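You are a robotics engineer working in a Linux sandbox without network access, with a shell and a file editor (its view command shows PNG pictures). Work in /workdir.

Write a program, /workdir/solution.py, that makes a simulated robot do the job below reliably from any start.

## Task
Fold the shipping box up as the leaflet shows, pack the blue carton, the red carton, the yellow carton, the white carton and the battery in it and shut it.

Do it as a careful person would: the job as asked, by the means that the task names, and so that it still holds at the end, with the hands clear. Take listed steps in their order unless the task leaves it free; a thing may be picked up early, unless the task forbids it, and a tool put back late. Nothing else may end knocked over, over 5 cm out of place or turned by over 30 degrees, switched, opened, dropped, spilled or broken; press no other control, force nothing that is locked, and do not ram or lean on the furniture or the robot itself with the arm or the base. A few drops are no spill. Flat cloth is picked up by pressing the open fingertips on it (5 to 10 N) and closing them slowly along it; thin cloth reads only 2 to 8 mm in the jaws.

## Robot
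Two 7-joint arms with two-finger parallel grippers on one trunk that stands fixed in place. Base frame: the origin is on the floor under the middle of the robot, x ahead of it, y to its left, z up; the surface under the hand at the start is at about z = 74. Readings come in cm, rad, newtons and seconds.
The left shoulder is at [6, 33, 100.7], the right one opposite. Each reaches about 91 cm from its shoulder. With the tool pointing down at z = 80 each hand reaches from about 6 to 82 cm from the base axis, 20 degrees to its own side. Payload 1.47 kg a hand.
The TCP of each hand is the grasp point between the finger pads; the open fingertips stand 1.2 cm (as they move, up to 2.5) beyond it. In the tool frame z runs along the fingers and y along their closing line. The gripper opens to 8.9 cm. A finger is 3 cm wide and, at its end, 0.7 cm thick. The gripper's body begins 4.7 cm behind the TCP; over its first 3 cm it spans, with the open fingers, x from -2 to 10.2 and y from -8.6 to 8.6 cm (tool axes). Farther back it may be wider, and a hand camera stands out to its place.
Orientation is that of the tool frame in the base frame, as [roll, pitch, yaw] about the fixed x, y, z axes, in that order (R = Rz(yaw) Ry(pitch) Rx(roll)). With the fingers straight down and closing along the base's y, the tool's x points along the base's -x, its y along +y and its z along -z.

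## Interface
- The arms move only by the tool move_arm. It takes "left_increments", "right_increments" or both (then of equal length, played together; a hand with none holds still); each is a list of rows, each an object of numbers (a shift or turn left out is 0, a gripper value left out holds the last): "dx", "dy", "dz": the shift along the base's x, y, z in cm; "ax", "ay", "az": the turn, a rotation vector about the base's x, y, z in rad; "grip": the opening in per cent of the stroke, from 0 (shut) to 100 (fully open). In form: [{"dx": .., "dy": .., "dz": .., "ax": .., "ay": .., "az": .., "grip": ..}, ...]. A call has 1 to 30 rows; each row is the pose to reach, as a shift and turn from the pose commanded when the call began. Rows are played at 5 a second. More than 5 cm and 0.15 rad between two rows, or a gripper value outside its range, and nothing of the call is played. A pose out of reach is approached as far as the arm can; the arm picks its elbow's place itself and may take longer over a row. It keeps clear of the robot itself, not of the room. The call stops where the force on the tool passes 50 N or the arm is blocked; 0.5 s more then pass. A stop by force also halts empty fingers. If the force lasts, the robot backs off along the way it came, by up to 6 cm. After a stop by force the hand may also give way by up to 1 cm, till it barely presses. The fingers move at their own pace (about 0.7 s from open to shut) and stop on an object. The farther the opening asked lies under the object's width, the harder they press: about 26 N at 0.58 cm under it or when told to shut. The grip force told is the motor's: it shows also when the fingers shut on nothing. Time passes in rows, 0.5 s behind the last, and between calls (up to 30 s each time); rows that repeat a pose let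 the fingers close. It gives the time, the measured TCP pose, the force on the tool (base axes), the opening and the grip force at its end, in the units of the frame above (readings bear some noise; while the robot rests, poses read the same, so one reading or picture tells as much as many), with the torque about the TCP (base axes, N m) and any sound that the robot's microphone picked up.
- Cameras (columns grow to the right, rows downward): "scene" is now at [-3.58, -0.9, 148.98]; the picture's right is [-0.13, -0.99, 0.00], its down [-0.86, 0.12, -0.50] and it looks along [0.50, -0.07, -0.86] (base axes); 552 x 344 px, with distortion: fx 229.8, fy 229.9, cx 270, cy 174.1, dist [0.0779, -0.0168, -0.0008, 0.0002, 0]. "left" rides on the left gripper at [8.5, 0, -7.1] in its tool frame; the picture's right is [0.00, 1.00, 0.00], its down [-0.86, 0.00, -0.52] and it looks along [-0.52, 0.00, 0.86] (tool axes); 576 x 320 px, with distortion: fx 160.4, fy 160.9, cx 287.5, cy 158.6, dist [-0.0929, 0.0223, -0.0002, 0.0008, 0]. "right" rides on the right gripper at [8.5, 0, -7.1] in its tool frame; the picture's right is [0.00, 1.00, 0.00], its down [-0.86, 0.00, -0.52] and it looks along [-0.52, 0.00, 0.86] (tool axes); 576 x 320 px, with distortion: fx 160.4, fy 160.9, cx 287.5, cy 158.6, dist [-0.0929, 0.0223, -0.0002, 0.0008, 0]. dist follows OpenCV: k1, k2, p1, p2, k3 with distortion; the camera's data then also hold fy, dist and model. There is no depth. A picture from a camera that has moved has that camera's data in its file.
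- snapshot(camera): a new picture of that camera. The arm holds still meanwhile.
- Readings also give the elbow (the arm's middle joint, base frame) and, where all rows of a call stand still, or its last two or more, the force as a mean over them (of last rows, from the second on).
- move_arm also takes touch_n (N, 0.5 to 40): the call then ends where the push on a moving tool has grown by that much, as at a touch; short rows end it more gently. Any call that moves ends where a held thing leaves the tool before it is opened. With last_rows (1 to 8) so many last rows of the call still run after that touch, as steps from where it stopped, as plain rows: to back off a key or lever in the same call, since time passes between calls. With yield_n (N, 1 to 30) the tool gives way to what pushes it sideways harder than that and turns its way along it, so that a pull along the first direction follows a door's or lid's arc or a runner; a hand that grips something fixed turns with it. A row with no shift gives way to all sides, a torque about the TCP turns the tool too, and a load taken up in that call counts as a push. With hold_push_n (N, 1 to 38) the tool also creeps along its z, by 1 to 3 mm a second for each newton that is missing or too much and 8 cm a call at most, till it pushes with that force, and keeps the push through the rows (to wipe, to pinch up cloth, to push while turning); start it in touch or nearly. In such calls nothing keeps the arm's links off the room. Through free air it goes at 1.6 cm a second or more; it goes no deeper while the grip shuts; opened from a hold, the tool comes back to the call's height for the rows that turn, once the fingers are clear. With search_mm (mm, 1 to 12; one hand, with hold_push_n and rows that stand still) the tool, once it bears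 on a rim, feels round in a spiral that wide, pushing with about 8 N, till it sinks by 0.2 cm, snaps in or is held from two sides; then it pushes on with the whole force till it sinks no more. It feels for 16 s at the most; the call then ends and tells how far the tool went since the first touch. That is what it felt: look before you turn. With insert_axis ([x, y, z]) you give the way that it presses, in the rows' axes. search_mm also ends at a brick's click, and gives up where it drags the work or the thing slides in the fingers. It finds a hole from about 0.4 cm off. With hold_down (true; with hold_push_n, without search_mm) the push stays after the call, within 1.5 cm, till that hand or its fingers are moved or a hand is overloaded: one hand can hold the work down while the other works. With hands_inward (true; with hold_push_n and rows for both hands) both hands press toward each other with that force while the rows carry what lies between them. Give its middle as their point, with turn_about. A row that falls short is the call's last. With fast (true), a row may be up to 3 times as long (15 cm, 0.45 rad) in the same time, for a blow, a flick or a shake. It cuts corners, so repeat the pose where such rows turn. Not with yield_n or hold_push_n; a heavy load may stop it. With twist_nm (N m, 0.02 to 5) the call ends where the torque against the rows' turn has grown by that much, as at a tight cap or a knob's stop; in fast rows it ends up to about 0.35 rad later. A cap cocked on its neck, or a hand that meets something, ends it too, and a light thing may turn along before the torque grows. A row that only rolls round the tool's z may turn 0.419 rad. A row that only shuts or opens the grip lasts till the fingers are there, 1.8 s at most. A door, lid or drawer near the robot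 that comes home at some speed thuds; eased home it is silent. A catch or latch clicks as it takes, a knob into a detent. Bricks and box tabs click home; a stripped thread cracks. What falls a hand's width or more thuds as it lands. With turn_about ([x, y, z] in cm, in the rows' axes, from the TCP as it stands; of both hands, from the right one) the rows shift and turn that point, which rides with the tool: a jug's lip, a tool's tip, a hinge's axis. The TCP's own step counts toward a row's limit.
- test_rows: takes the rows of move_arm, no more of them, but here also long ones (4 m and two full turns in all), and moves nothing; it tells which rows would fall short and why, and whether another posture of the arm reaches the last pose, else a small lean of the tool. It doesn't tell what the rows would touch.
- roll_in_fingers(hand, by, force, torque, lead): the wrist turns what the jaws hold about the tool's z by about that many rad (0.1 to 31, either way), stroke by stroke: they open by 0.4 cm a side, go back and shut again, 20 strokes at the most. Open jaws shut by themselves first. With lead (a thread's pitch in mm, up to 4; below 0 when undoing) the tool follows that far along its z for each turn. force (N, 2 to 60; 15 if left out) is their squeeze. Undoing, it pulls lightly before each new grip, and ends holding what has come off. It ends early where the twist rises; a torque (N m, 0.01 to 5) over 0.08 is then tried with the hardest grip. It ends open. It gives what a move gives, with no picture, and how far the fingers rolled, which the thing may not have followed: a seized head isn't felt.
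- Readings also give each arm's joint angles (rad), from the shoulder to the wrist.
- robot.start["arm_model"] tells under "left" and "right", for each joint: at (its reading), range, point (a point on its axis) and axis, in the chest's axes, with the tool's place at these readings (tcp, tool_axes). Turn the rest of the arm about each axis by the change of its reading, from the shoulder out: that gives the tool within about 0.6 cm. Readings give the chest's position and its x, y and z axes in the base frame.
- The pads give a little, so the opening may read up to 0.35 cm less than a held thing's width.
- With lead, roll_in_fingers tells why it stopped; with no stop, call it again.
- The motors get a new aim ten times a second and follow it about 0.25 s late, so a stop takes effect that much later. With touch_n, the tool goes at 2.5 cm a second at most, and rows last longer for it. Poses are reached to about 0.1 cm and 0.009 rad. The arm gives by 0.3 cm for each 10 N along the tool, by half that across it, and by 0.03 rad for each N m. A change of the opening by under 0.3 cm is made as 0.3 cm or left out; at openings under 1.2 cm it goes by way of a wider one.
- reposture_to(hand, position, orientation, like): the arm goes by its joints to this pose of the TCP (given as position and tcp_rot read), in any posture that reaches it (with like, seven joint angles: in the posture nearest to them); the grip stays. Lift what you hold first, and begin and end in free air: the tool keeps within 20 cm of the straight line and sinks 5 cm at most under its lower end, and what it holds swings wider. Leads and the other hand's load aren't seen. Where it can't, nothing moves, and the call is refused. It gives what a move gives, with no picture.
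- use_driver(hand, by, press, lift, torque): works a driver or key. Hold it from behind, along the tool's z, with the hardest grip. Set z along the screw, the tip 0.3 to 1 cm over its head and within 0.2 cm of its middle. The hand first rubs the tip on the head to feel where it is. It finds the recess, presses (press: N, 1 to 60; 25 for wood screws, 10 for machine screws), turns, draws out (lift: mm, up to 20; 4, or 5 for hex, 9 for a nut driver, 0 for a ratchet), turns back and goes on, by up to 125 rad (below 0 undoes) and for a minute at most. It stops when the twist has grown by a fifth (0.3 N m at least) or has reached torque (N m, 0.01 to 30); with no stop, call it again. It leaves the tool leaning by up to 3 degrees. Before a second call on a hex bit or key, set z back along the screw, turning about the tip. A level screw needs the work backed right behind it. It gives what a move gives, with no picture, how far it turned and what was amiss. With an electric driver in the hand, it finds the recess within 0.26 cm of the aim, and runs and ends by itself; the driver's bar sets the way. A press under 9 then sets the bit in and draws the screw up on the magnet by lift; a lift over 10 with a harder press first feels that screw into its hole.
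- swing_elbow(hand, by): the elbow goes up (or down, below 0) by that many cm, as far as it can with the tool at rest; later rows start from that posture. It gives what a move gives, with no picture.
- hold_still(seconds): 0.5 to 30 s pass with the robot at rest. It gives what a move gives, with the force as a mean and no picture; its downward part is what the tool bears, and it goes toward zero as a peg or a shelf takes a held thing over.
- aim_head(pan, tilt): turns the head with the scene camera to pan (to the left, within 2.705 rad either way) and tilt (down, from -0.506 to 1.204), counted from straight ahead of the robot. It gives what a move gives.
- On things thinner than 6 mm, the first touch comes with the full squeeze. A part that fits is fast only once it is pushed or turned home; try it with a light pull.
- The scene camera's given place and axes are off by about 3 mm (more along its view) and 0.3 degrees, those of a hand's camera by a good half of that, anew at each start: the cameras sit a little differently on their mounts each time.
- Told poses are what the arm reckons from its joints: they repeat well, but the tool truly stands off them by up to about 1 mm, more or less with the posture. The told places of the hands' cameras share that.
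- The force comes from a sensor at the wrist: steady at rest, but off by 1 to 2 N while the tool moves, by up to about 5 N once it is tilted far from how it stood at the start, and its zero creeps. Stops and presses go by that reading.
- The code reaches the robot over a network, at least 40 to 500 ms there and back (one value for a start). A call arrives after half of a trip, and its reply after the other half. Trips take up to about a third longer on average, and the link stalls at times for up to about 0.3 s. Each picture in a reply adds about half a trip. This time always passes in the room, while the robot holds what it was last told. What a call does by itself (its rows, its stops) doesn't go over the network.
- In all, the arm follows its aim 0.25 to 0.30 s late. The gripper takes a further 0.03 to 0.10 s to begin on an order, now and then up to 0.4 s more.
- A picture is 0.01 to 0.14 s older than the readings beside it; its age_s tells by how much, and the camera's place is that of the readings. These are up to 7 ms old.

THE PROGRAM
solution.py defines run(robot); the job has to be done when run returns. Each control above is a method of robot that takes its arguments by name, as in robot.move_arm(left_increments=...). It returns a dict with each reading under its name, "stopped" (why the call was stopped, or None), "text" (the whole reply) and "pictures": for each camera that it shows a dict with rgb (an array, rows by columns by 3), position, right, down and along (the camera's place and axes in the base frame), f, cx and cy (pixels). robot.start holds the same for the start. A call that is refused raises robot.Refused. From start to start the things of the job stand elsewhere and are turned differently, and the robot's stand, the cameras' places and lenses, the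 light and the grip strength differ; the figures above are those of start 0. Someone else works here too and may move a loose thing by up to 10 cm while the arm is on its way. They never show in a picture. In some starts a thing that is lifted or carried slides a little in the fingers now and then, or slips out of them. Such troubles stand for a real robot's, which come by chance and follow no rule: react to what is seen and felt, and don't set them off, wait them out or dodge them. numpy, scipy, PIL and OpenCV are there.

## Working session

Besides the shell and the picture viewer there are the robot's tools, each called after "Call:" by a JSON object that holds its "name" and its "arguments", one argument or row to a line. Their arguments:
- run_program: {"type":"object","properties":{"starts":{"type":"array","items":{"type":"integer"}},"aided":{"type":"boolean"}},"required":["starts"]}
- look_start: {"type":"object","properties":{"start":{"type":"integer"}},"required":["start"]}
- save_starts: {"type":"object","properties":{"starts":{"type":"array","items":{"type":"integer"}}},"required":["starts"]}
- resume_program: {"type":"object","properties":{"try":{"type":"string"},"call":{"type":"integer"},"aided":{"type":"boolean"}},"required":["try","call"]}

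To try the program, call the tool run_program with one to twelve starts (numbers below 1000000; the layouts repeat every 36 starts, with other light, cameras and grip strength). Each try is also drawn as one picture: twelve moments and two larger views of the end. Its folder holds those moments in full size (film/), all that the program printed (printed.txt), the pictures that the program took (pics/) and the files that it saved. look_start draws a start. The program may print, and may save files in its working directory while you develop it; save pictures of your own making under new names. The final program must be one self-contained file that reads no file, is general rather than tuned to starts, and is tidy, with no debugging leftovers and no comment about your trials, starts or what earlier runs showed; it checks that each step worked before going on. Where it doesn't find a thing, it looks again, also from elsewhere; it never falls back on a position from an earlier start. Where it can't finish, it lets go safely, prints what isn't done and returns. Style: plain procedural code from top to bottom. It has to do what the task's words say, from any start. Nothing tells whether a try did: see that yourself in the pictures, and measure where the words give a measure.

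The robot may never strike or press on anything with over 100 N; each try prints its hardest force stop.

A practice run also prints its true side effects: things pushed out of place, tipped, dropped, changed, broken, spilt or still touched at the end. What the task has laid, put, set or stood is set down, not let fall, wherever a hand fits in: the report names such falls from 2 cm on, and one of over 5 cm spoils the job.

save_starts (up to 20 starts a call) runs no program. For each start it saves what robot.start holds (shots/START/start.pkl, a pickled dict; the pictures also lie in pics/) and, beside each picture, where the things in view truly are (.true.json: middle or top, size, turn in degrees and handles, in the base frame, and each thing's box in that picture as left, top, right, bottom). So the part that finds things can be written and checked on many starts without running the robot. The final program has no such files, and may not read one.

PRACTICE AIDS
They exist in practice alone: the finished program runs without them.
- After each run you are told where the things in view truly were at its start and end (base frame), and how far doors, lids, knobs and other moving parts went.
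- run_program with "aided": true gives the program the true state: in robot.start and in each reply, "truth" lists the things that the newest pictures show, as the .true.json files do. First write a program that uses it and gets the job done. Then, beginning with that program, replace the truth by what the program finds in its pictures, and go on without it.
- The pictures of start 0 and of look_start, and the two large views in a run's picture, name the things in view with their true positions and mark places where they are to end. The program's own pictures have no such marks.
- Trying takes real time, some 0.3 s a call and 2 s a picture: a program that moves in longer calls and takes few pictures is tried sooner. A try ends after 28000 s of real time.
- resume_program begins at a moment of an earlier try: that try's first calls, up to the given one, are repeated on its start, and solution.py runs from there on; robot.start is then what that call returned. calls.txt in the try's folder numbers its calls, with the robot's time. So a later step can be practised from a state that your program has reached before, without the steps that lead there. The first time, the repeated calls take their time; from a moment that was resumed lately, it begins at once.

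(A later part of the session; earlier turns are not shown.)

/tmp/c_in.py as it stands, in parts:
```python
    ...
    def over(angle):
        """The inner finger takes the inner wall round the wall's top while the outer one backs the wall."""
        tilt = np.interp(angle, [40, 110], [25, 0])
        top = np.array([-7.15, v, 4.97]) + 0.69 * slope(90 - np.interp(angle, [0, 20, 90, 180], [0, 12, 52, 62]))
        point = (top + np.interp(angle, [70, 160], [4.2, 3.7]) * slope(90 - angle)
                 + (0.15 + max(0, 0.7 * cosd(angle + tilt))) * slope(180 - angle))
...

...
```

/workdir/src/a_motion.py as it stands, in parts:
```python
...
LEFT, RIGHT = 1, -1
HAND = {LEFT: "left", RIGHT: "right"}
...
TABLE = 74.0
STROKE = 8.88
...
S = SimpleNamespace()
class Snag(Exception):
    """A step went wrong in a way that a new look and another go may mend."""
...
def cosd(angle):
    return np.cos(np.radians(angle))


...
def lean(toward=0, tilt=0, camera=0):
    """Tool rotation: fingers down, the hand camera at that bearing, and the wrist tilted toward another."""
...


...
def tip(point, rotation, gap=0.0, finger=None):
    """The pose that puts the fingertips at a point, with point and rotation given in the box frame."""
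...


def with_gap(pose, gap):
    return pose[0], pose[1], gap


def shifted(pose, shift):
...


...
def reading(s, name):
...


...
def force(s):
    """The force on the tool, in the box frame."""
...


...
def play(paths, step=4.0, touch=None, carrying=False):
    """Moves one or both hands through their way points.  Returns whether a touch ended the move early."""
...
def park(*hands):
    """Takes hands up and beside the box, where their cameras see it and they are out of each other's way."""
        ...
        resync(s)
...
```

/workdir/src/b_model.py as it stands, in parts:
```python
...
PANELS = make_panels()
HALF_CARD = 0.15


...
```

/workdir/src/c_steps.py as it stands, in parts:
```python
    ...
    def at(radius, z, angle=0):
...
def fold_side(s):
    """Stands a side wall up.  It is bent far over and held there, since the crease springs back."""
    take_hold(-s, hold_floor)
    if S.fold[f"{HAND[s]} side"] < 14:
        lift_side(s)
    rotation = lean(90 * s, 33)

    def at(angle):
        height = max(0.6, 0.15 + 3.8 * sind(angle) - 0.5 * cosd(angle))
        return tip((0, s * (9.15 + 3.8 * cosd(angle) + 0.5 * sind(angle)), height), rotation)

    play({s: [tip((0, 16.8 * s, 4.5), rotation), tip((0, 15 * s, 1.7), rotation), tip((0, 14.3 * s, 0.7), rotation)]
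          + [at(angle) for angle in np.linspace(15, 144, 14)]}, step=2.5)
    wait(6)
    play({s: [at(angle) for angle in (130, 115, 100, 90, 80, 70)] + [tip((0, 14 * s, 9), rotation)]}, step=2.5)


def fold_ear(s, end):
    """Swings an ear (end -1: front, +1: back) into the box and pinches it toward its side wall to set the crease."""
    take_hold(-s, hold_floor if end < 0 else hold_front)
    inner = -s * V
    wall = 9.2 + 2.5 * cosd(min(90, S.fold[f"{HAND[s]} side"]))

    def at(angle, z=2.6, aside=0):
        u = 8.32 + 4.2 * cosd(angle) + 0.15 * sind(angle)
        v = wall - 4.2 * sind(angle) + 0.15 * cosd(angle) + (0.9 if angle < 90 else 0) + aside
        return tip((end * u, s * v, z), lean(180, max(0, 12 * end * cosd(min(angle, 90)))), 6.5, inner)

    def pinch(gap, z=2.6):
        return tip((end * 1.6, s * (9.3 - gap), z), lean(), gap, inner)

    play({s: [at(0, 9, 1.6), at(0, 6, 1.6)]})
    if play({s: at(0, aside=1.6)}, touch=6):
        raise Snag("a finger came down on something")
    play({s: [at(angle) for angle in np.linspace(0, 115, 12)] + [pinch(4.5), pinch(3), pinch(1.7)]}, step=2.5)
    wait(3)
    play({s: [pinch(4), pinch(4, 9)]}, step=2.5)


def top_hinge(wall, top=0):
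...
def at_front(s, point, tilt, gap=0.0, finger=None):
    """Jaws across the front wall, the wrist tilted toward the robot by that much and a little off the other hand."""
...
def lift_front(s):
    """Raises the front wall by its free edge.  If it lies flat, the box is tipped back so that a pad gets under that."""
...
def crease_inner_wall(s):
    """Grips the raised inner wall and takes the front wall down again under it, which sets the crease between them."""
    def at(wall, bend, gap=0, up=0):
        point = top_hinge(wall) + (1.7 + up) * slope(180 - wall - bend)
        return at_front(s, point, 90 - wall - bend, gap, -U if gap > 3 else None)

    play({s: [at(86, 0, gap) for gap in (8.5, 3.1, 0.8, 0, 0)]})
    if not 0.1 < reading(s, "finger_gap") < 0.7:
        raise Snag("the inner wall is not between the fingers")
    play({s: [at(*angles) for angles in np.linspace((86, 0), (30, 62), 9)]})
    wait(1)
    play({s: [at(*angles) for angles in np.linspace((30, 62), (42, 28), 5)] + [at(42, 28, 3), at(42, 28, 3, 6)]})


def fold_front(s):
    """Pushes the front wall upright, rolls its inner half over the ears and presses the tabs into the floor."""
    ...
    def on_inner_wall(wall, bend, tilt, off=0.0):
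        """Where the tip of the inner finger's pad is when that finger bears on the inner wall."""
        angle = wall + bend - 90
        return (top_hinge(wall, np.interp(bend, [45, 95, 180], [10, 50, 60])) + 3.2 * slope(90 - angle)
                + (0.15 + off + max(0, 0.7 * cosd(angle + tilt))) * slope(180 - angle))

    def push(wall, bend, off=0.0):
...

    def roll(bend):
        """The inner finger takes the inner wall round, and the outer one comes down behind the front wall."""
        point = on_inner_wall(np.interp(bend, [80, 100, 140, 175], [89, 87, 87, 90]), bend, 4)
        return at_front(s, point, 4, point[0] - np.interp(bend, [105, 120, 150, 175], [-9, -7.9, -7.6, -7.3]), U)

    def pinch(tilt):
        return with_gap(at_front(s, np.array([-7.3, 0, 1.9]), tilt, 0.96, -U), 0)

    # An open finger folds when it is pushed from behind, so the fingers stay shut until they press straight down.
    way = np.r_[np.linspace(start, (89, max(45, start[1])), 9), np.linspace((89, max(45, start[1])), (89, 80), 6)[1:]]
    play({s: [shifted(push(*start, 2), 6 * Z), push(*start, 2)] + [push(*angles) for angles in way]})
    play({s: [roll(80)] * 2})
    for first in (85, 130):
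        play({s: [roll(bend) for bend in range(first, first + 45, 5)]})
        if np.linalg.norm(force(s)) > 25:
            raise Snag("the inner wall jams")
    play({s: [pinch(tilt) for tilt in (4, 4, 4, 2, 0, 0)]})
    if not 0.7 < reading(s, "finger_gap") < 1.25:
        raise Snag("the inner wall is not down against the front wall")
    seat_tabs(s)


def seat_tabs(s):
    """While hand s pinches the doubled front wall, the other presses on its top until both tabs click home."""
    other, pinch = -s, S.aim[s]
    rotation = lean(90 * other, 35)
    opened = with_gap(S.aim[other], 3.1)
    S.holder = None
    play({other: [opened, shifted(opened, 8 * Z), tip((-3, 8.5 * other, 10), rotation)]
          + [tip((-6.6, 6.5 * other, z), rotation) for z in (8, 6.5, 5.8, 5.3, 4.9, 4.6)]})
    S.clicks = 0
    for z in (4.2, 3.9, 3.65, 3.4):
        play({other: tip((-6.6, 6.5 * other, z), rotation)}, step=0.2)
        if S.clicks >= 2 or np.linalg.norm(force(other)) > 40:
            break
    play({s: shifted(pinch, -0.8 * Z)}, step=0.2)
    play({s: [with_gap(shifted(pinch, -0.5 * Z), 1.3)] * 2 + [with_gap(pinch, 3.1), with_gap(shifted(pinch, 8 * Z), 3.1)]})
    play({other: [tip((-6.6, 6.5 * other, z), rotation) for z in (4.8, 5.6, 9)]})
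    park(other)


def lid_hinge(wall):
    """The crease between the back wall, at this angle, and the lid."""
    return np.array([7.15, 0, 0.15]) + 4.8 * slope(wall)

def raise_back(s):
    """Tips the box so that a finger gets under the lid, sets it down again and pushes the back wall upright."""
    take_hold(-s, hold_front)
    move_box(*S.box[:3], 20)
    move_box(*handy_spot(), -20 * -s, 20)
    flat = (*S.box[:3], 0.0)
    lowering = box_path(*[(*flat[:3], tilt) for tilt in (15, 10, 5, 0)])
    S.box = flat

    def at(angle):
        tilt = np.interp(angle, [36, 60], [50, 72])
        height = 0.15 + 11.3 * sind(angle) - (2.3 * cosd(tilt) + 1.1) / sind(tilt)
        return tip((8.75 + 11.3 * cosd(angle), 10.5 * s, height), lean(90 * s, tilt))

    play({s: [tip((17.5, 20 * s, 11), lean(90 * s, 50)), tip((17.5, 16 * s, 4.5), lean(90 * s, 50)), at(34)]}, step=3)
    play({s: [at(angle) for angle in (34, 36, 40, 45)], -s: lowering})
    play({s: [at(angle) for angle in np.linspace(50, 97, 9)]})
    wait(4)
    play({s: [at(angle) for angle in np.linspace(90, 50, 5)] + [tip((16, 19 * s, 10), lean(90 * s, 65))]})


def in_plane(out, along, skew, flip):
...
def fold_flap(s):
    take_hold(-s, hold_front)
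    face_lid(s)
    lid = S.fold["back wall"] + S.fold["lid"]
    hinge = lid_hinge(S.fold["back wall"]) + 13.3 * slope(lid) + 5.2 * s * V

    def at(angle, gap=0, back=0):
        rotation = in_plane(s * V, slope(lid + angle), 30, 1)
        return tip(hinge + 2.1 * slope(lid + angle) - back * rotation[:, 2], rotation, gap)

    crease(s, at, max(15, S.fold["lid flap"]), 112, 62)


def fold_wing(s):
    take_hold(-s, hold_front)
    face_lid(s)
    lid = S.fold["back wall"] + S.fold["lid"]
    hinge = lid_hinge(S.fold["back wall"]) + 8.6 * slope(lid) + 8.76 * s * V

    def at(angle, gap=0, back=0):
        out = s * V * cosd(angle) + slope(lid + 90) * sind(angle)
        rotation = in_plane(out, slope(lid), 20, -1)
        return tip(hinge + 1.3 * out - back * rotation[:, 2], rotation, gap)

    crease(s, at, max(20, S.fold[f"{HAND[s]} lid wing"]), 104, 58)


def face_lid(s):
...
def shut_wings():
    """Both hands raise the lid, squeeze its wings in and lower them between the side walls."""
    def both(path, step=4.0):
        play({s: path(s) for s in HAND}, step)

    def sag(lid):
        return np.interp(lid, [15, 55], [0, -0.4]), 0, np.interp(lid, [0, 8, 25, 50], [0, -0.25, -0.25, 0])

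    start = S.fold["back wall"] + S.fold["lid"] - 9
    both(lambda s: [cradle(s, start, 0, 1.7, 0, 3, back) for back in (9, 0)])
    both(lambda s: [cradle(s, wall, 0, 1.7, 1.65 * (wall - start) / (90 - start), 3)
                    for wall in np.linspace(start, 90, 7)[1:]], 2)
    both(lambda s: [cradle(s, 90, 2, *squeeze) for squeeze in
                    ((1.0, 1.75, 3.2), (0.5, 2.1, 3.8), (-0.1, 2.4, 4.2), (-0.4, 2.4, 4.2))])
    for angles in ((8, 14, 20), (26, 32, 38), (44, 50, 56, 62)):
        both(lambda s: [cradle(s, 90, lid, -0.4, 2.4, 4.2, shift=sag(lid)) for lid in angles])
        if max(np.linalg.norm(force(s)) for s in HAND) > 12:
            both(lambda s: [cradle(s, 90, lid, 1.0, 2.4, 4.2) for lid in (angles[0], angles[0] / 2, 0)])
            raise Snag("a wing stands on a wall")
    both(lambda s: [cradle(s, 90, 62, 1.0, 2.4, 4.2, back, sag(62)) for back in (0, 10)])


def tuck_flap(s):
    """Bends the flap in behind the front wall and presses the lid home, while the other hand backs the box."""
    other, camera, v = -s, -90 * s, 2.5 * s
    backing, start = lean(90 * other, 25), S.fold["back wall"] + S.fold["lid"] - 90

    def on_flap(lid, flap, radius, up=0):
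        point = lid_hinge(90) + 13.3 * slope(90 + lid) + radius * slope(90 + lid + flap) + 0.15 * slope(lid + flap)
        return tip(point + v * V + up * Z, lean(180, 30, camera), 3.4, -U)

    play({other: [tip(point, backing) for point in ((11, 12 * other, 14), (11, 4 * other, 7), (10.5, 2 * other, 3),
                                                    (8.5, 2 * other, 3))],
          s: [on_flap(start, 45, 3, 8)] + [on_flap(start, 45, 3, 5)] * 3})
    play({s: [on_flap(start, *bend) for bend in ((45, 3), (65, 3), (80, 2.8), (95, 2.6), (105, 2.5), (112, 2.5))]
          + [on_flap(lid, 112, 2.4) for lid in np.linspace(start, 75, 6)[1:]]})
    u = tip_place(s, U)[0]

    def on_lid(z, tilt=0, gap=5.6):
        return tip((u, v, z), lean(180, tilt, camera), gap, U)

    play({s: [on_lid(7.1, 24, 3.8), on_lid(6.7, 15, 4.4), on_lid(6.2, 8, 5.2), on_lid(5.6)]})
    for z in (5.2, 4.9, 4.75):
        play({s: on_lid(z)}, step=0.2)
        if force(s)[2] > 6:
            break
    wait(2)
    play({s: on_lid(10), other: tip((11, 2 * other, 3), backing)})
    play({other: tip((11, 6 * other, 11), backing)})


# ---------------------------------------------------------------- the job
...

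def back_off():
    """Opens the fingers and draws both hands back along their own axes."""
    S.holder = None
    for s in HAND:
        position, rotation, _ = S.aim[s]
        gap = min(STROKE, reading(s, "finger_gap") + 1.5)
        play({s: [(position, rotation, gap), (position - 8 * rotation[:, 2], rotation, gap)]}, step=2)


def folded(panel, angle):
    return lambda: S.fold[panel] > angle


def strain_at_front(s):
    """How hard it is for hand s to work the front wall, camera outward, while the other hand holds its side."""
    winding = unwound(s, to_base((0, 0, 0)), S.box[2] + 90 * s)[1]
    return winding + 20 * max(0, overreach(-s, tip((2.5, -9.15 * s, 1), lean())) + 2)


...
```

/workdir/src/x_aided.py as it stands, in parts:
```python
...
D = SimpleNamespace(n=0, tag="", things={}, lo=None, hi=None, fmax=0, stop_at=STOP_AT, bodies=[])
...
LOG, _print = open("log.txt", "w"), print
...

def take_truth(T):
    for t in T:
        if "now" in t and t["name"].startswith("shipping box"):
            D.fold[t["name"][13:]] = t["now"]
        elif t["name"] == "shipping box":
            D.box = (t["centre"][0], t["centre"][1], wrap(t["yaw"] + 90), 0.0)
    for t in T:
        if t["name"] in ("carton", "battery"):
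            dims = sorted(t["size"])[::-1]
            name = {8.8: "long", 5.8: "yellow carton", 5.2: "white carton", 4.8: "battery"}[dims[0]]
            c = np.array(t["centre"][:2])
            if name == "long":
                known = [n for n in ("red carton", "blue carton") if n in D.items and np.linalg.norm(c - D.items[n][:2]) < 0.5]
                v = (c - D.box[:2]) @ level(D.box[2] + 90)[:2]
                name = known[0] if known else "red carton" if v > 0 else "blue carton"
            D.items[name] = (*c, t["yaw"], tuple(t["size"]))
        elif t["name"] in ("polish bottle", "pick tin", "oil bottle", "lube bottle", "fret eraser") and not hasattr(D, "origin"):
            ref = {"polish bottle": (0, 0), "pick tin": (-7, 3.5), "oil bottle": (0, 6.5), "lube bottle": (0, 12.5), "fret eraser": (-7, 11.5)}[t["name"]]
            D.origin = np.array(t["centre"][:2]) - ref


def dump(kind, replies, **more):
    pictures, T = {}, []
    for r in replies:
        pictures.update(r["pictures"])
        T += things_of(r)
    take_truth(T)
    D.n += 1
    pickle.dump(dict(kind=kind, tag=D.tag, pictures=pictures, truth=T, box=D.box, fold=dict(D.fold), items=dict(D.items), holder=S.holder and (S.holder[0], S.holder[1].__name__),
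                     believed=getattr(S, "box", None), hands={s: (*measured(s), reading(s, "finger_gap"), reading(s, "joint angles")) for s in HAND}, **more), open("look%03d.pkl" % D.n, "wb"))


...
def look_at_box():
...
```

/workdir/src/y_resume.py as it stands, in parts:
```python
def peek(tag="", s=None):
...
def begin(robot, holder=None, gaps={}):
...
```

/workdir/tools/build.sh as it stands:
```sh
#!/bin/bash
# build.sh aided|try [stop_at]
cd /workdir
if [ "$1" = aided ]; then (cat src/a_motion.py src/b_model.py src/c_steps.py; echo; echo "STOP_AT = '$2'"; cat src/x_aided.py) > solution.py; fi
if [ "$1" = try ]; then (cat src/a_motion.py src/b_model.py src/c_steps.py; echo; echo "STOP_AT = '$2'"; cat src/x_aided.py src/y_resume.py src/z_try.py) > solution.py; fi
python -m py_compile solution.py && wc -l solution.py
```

View /workdir/view/leaflet.png

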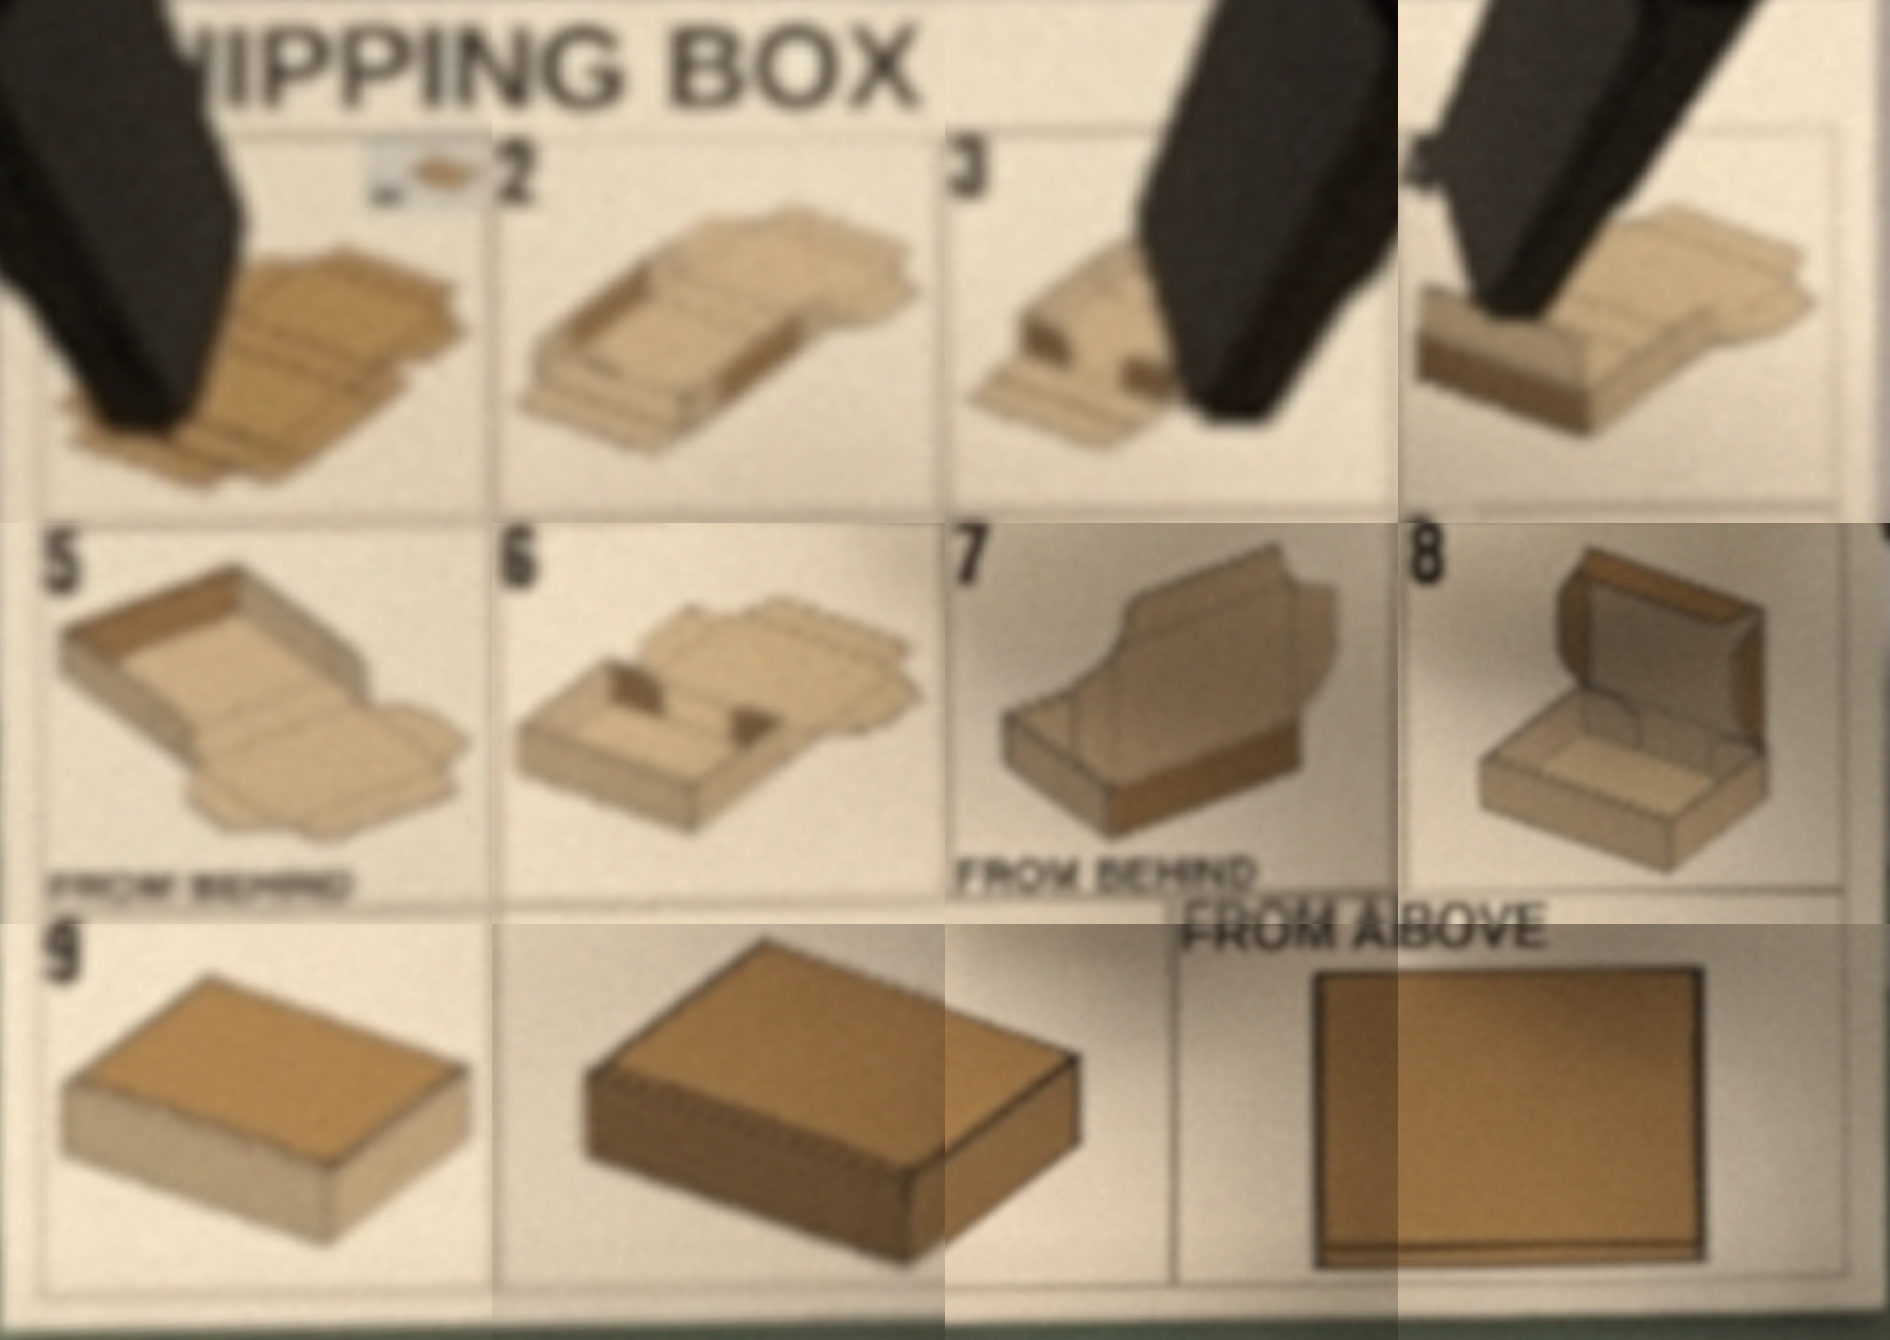

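```bash
cd /workdir; python - <<'E'
import re
p='src/c_steps.py'; t=open(p).read()
old=t[t.index("    def roll(bend):"):t.index("    seat_tabs(s)\n")]
new='''    def roll(bend):
        """The inner finger takes the inner wall round, and the outer one comes down behind the front wall."""
        tilt = np.interp(bend, [125, 160], [4, 17])
        point = on_inner_wall(np.interp(bend, [80, 100, 140, 165], [89, 87, 87, 89]), bend, tilt)
        behind = np.interp(bend, [105, 120, 145, 165], [-9, -7.9, -7.8, -7.5])
        return at_front(s, point, tilt, (point[0] - behind) / cosd(tilt), U)

    def pinch(tilt, gap=0.0):
        return with_gap(at_front(s, np.array([-7.3, 0, 1.9]), tilt, 0.96 + max(0, tilt) / 30, -U), gap)

    # An open finger folds when it is pushed from behind, so the fingers stay shut until they press straight down.
    way = np.r_[np.linspace(start, (89, max(45, start[1])), 9), np.linspace((89, max(45, start[1])), (89, 80), 6)[1:]]
    play({s: [shifted(push(*start, 2), 6 * Z), push(*start, 2)] + [push(*angles) for angles in way]})
    play({s: [roll(80)] * 2})
    for bends in (range(85, 126, 5), range(130, 166, 5)):
        play({s: [roll(bend) for bend in bends]})
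        if np.linalg.norm(force(s)) > 25:
            raise Snag("the inner wall jams")
    # Righting the shut fingers takes the inner wall down along the ears, which turns the wall's top over.
    play({s: [pinch(tilt) for tilt in (17, 17, 17, 14, 11, 8, 5, 2, 0, 0)]})
    if reading(s, "finger_gap") > 1.1:
        play({s: [pinch(tilt) for tilt in (-3, -6, -9, -9, -5, 0, 0)]})
    if not 0.7 < reading(s, "finger_gap") < 1.25:
        raise Snag("the inner wall is not down against the front wall")
'''
t=t.replace(old,new).replace("np.interp(bend, [45, 95, 180], [10, 50, 60])","np.interp(bend, [45, 95, 130, 165], [10, 50, 50, 20])")
open(p,'w').write(t)
E
cat > src/z_try.py <<'E'


def trial(robot):
    s = RIGHT
    begin(robot, (LEFT, hold_side))
    lift_front(s)
    park(s)
    look_at_box()
    peek("rest", s)
    real = globals()["play"]
    def spy(paths, *a, **k):
        r = real(paths, *a, **k)
        if s in paths: peek("", s)
        return r
    globals()["play"] = spy
    fold_front(s)
    _print(S.clicks)
E
tools/build.sh try
```

```text
1287 solution.py
```

Call:
{"name": "resume_program", "arguments": {
  "try": "052_start1",
  "call": 78,
  "aided": true
}}

```text
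start 1: the program ran to its end; ended at 257 s after 45 calls; force stops 0; side effects: none; picture: runs/055_start1/film.png
truly, at the start (base frame, cm): shipping box middle [39.2, -0.3, 74.1], turned -75.0 degrees; carton middle [61.1, -28.6, 75.0], turned -139.0 degrees; shipping box inside top [39.4, -0.3, 74.3], turned -75.0 degrees; carton middle [34.1, 17.8, 75.0], turned 42.0 degrees; carton middle [45.3, -27.7, 74.9], turned -95.0 degrees; carton middle [63.1, 23.3, 75.0], turned -21.0 degrees; battery middle [55.0, 22.0, 74.8], turned -170.0 degrees; shipping box right back ear middle [51.4, -9.0, 74.1], turned to 0.0 degrees (shut 90.0, open 0.0); shipping box right side middle [42.2, -11.5, 74.1], turned to 0.0 degrees (shut 90.0, open 0.0); polish bottle middle [39.2, 32.0, 78.4], turned -90.0 degrees; shipping box right lid wing middle [60.2, -5.6, 74.1], turned to 0.0 degrees (shut 90.0, open 0.0); shipping box right front ear middle [32.8, -14.0, 74.1], turned to -0.0 degrees (shut 90.0, open 0.0); oil bottle middle [39.2, 38.5, 77.8], turned -90.0 degrees; shipping box left back ear middle [45.4, 13.3, 74.1], turned to 0.0 degrees (shut 90.0, open 0.0); duster middle [54.8, 36.1, 76.0], its own corners [[48.4, 43.3, 76.8], [53.5, 35.3, 74.1], [51.8, 30.9, 75.9], [60.0, 44.0, 74.1]], 26% lying open; shipping box left lid wing middle [54.8, 14.7, 74.1], turned to 0.0 degrees (shut 90.0, open 0.0)
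truly, at the end (base frame, cm): shipping box middle [38.8, -0.9, 74.2], turned -75.0 degrees; shipping box inside top [39.0, -0.9, 74.3], turned -75.0 degrees; carton middle [33.9, 18.2, 75.0], turned 40.0 degrees; carton middle [45.3, -27.7, 74.9], turned -95.0 degrees; carton middle [63.1, 23.3, 75.0], turned -21.0 degrees; battery middle [55.0, 22.0, 74.8], turned -170.0 degrees; shipping box wall top middle [32.2, -2.7, 79.0], turned to 88.2 degrees (shut 90.0, open 0.0); shipping box inner wall middle [32.6, -2.6, 76.6], turned to 90.9 degrees (shut 90.0, open 0.0); shipping box front wall middle [31.9, -2.8, 76.6], turned to 89.4 degrees (shut 90.0, open 0.0); shipping box right front ear middle [33.8, -8.7, 76.6], turned to 89.6 degrees (shut 90.0, open 0.0); shipping box left front ear middle [30.6, 3.3, 76.5], turned to 89.6 degrees (shut 90.0, open 0.0); shipping box right side middle [41.2, -9.8, 76.6], turned to 89.2 degrees (shut 90.0, open 0.0); shipping box left side middle [36.5, 7.9, 76.6], turned to 91.0 degrees (shut 90.0, open 0.0); polish bottle middle [39.2, 32.0, 78.4], turned -90.0 degrees; shipping box right back ear middle [50.4, -7.4, 76.6], turned to -0.6 degrees (shut 90.0, open 0.0); shipping box back wall middle [48.1, 1.5, 74.2], turned to -0.1 degrees (shut 90.0, open 0.0)
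truly, parts that move: shipping box right back ear turns from 90 (shut) to 0 (open) degrees: 0 at the start, -0.6 to 0 on the way, -0.6 at the end; shipping box right side turns from 90 (shut) to 0 (open) degrees: 0 at the start, 0 to 89.2 on the way, 89.2 at the end; shipping box right lid wing turns from 90 (shut) to 0 (open) degrees: 0 at the start, 0 to 0 on the way, 0 at the end; shipping box right front ear turns from 90 (shut) to 0 (open) degrees: -0 at the start, -0 to 101.8 on the way, 89.6 at the end; shipping box left back ear turns from 90 (shut) to 0 (open) degrees: 0 at the start, -0.1 to 0 on the way, -0.1 at the end; shipping box left lid wing turns from 90 (shut) to 0 (open) degrees: 0 at the start, 0 to 0.7 on the way, 0.6 at the end; shipping box left side turns from 90 (shut) to 0 (open) degrees: 91.6 at the start, 91 to 92 on the way, 91 at the end; shipping box left front ear turns from 90 (shut) to 0 (open) degrees: 96.5 at the start, 89.6 to 108.4 on the way, 89.6 at the end
rest fw40 wt1 iw24 s91/0 e96/96 d[0. 0. 0.] [ -4.6 -20.6  17.1] g0.00 [-0.   1.1  0.1]
 fw91 wt18 iw58 s91/79 e108/96 d[ 0.1 -0.   0. ] [-3.8 -1.1  6.8] g0.00 [-2.2 -0.4  2.7]
 fw86 wt16 iw67 s91/79 e97/96 d[ 0.1 -0.   0. ] [-6.2 -1.2  6.7] g5.37 [ 1.  -0.3  3.4]
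 fw85 wt16 iw106 s91/85 e97/89 d[ 0.1 -0.   0. ] [-5.1 -1.2  5.1] g4.05 [ 5.3 -1.8 15.8]
 fw90 wt21 iw130 s91/87 e92/90 d[0. 0. 0.] [-6.4 -1.1  3.1] g2.05 [ 4.1 -0.6  6.9]
 fw91 wt58 iw121 s91/88 e90/90 d[0. 0. 0.] [-6.8 -1.1  2.7] g0.92 [-4.7  0.  11.3]
 fw90 wt89 iw92 s91/89 e90/90 d[ 0.1 -0.   0. ] [-6.7 -1.2  2.3] g0.97 [-8.6 -6.  25. ]
 fw90 wt90 iw91 s91/89 e90/90 d[ 0.1 -0.1  0. ] [-6.8 -1.3 10.2] g3.05 [ 0.2  0.3 -0.4]
2
```

```bash
cd /workdir; python - <<'E'
p='src/c_steps.py'; t=open(p).read()
def rep(a,b,n=1):
    global t
    assert t.count(a)>=1,a
    t=t.replace(a,b) if n==0 else t.replace(a,b,n)
rep('''    play({s: [at(angle) for angle in (130, 115, 100, 90, 80, 70)] + [tip((0, 14 * s, 9), rotation)]}, step=2.5)
''','''    play({s: [at(angle) for angle in (130, 115, 100, 90, 80, 70)] + [tip((0, 14 * s, 9), rotation)]}, step=2.5)
    S.fold[f"{HAND[s]} side"] = 80
''')
rep('''    play({s: [pinch(4), pinch(4, 9)]}, step=2.5)
''','''    play({s: [pinch(4), pinch(4, 9)]}, step=2.5)
    S.fold[f"{HAND[s]} {'front' if end < 0 else 'back'} ear"] = 96
''')
rep('''[at(42, 28, 3), at(42, 28, 3, 6)]})
''','''[at(42, 28, 3), at(42, 28, 3, 6)]})
    S.fold.update({"front wall": 40, "wall top": 1, "inner wall": 25})
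''')
rep('''    park(other)


def lid_hinge''','''    park(other)
    if S.clicks >= 2:
        S.fold.update(dict.fromkeys(FRONT, 90))


def lid_hinge''')
rep('''[tip((16, 19 * s, 10), lean(90 * s, 65))]})
''','''[tip((16, 19 * s, 10), lean(90 * s, 65))]})
    S.fold["back wall"] = 42
''')
rep('''112, 62)
''','''112, 62)
    S.fold["lid flap"] = 63
''')
rep('''104, 58)
''','''104, 58)
    S.fold[f"{HAND[s]} lid wing"] = 58
''')
rep('''for back in (0, 10)])
''','''for back in (0, 10)])
    S.fold.update({"back wall": 90, "lid": 57, "left lid wing": 90, "right lid wing": 90})
''')
rep('''    play({other: tip((11, 6 * other, 11), backing)})
''','''    play({other: tip((11, 6 * other, 11), backing)})
    S.fold.update({"lid": 90, "lid flap": 90})
''')
old=t[t.index("def back_off():"):t.index("def folded(")]
rep(old,'''def back_off():
    """Opens the fingers and draws the hands back along their own axes, the holding hand last."""
    last, S.holder = S.holder[0] if S.holder else RIGHT, None
    for s in (-last, last):
        for _ in range(3):
            position, rotation, _ = S.aim[s]
            gap = reading(s, "finger_gap")
            gap = min(STROKE, gap + 2) if gap > 0.1 else 0
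            way = np.clip(TABLE + 18 - position[2], 0, 9)
            try:
                play({s: [(position, rotation, gap)] * 2 + [(position - way * rotation[:, 2], rotation, gap)]}, step=2)
                break
            except Snag:
                continue
    S.box = *S.box[:3], 0.0


''')
open(p,'w').write(t)
p='src/b_model.py'; t=open(p).read()
rep('''HALF_CARD = 0.15
''','''FRONT = "front wall", "wall top", "inner wall", "left side", "right side", "left front ear", "right front ear"
HALF_CARD = 0.15
''')
open(p,'w').write(t)
p='src/x_aided.py'; t=open(p).read()
rep('''    take_truth(T)
    D.n += 1''','''    if hasattr(S, "fold"):
        D.fold = dict(S.fold)
    take_truth(T)
    D.n += 1''')
rep('''believed=getattr(S, "box", None),''','''believed=getattr(S, "box", None), believed_fold=dict(getattr(S, "fold", {})),''')
open(p,'w').write(t)
E
tools/build.sh aided; sed -n 1,60p tools/fake2.py | head -80
```

```text
1250 solution.py
"""Runs the built program on the kinematic stand-in with true geometry; reports margins."""
import sys,io,contextlib,types; sys.path.insert(0,'/workdir/tools')
import numpy as np
import fake
from fake import Fake,spheres,NAMES
from kin import ARM
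from lay import LAY
from room import frame as room
def build():
    src=''.join(open('/workdir/src/'+f).read() for f in ('a_motion.py','b_model.py','c_steps.py'))
    src=src.replace('raise Snag(stop)','raise  Snag(stop)').replace('raise Snag("an arm','return str("an arm').replace('raise Snag(','str(')
    m=types.ModuleType('m'); exec(compile(src,'prog','exec'),m.__dict__); return m
AFTER={'left side':{'left side':80},'right side':{'right side':80},'left front ear':{'left front ear':97},'right front ear':{'right front ear':97},
 'raising the front':{'front wall':38},'locking':{'front wall':90,'wall top':92,'inner wall':88,'left side':90,'right side':90,'left front ear':90,'right front ear':90},'left back ear':{'left back ear':96},'right back ear':{'right back ear':96},
 'back wall':{'back wall':42},"lid's flap":{'lid flap':63},'left wing':{'left lid wing':58},'right wing':{'right lid wing':58},'lowering':{'back wall':90,'lid':57,'left lid wing':85,'right lid wing':85},'tucking':{'lid':90,'lid flap':90}}
def origin(s):
    f=room(s)
    if f: return f[0]
    return {21:np.array([39.2,47.]),23:np.array([39.2,42.])}[s]
def items(s):
    x,y,a=LAY[s]['box']; out={}
    for t in LAY[s]['items']:
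        v=-(t['centre'][0]-x)*np.sin(np.radians(a))+(t['centre'][1]-y)*np.cos(np.radians(a))
        n={8.8:'red carton' if v>0 else 'blue carton',5.8:'yellow carton',5.2:'white carton',4.8:'battery'}[t['size'][0]]
        out[n]=(t['centre'][0],t['centre'][1],t['yaw'],tuple(t['size']))
    return out
def clutter(o,P,grow=0):
    """true height of the fixed things at base xy"""
    x,y=P[...,0]-o[0],P[...,1]-o[1]; H=np.zeros(x.shape)
    for cx,cy,r,h in ((0,0,1.6,6.8),(0,0,1.0,8.8),(0,6.5,1.3,7.6),(0,12.5,1.3,6),(-7,3.5,2.1,2.8),(-7,11.5,2.3,3),(17,4.5,7,5.7),(17,4.5,9.5,2.5)):
        H=np.maximum(H,h*(np.hypot(x-cx,y-cy)<r+grow))
    H=np.maximum(H,np.where((y<-16+grow)&(y>-64-grow)&(x>41-grow)&(x<52),np.minimum(30,1+(x-41+grow)*3.7),0))
    H=np.maximum(H,np.where((y>0-grow)&(y<50)&(x>30-grow)&(x<42),np.minimum(30,1+(x-30+grow)*3.7),0))
    return H
class F(Fake):
    def check(s):
        m=s.m; sp={h:spheres(h,s.q[h],s.g[h]) for h in ARM}; a,b=sp['left'],sp['right']
        D=np.linalg.norm(a[:,None,:3]-b[None,:,:3],axis=2)-a[:,None,3]-b[None,:,3]; i,j=np.unravel_index(D.argmin(),D.shape)
        s.note('arms',D[i,j],NAMES[int(a[i,4])]+'/'+NAMES[int(b[j,4])])
        for h,a in sp.items():
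            t,R,P,A=ARM[h].fk(s.q[h]); k=a[a[:,4]<4]; z=k[:,2]-k[:,3]-74-clutter(s.o,k,4); s.note('links',z.min(),h[0]+NAMES[int(k[z.argmin(),4])])
            pts=m.hand_points((t,R,s.g[h]))
            for grow in (0,1,2):
                H=clutter(s.o,pts,grow); hit=(H>0)&(pts[:,2]-74<H+grow)
                if hit.any(): s.note('obs',grow,'%s%d@%s'%(h[0],np.argmax(hit),(pts[np.argmax(hit)]-[*s.o,74]).round().astype(int))); break
            z=pts[54:,2]-74; s.note('table',z.min(),h[0])
            if hasattr(m.S,'fold'):
              for n in m.S.items:
                if n in s.tag: continue
                hit=m.footprint(pts[:,:2],n,0.1)&(pts[:,2]-74<m.S.items[n][3][2])
                if hit.any(): s.note('item',-1,h[0]+':'+n[:3])
              if s.tag.startswith(('pack','place','square')) or s.transit:
                B=m.box_points(); B=B[B[:,2]>79.5]
                if len(B):
                    d=np.linalg.norm(pts[:,None]-B[None,::2],axis=2).min(1); s.note('lid',d.min(),'%s%d'%(h[0],d.argmin()))
            mg=np.minimum(s.q[h]-ARM[h].lo,ARM[h].hi-s.q[h]); s.note('joint',mg.min(),h[0]+str(mg.argmin()+1))
            s.note('stretch',70.1-np.linalg.norm(P[5]-P[1])-5.2,h[0])
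def go(n,upto=None,its=None):
    m=build(); r=F(n); r.m=m; r.o=origin(n); r.transit=False; S=m.S; r.log=[]; r.calls=0
    def stage(t):
```

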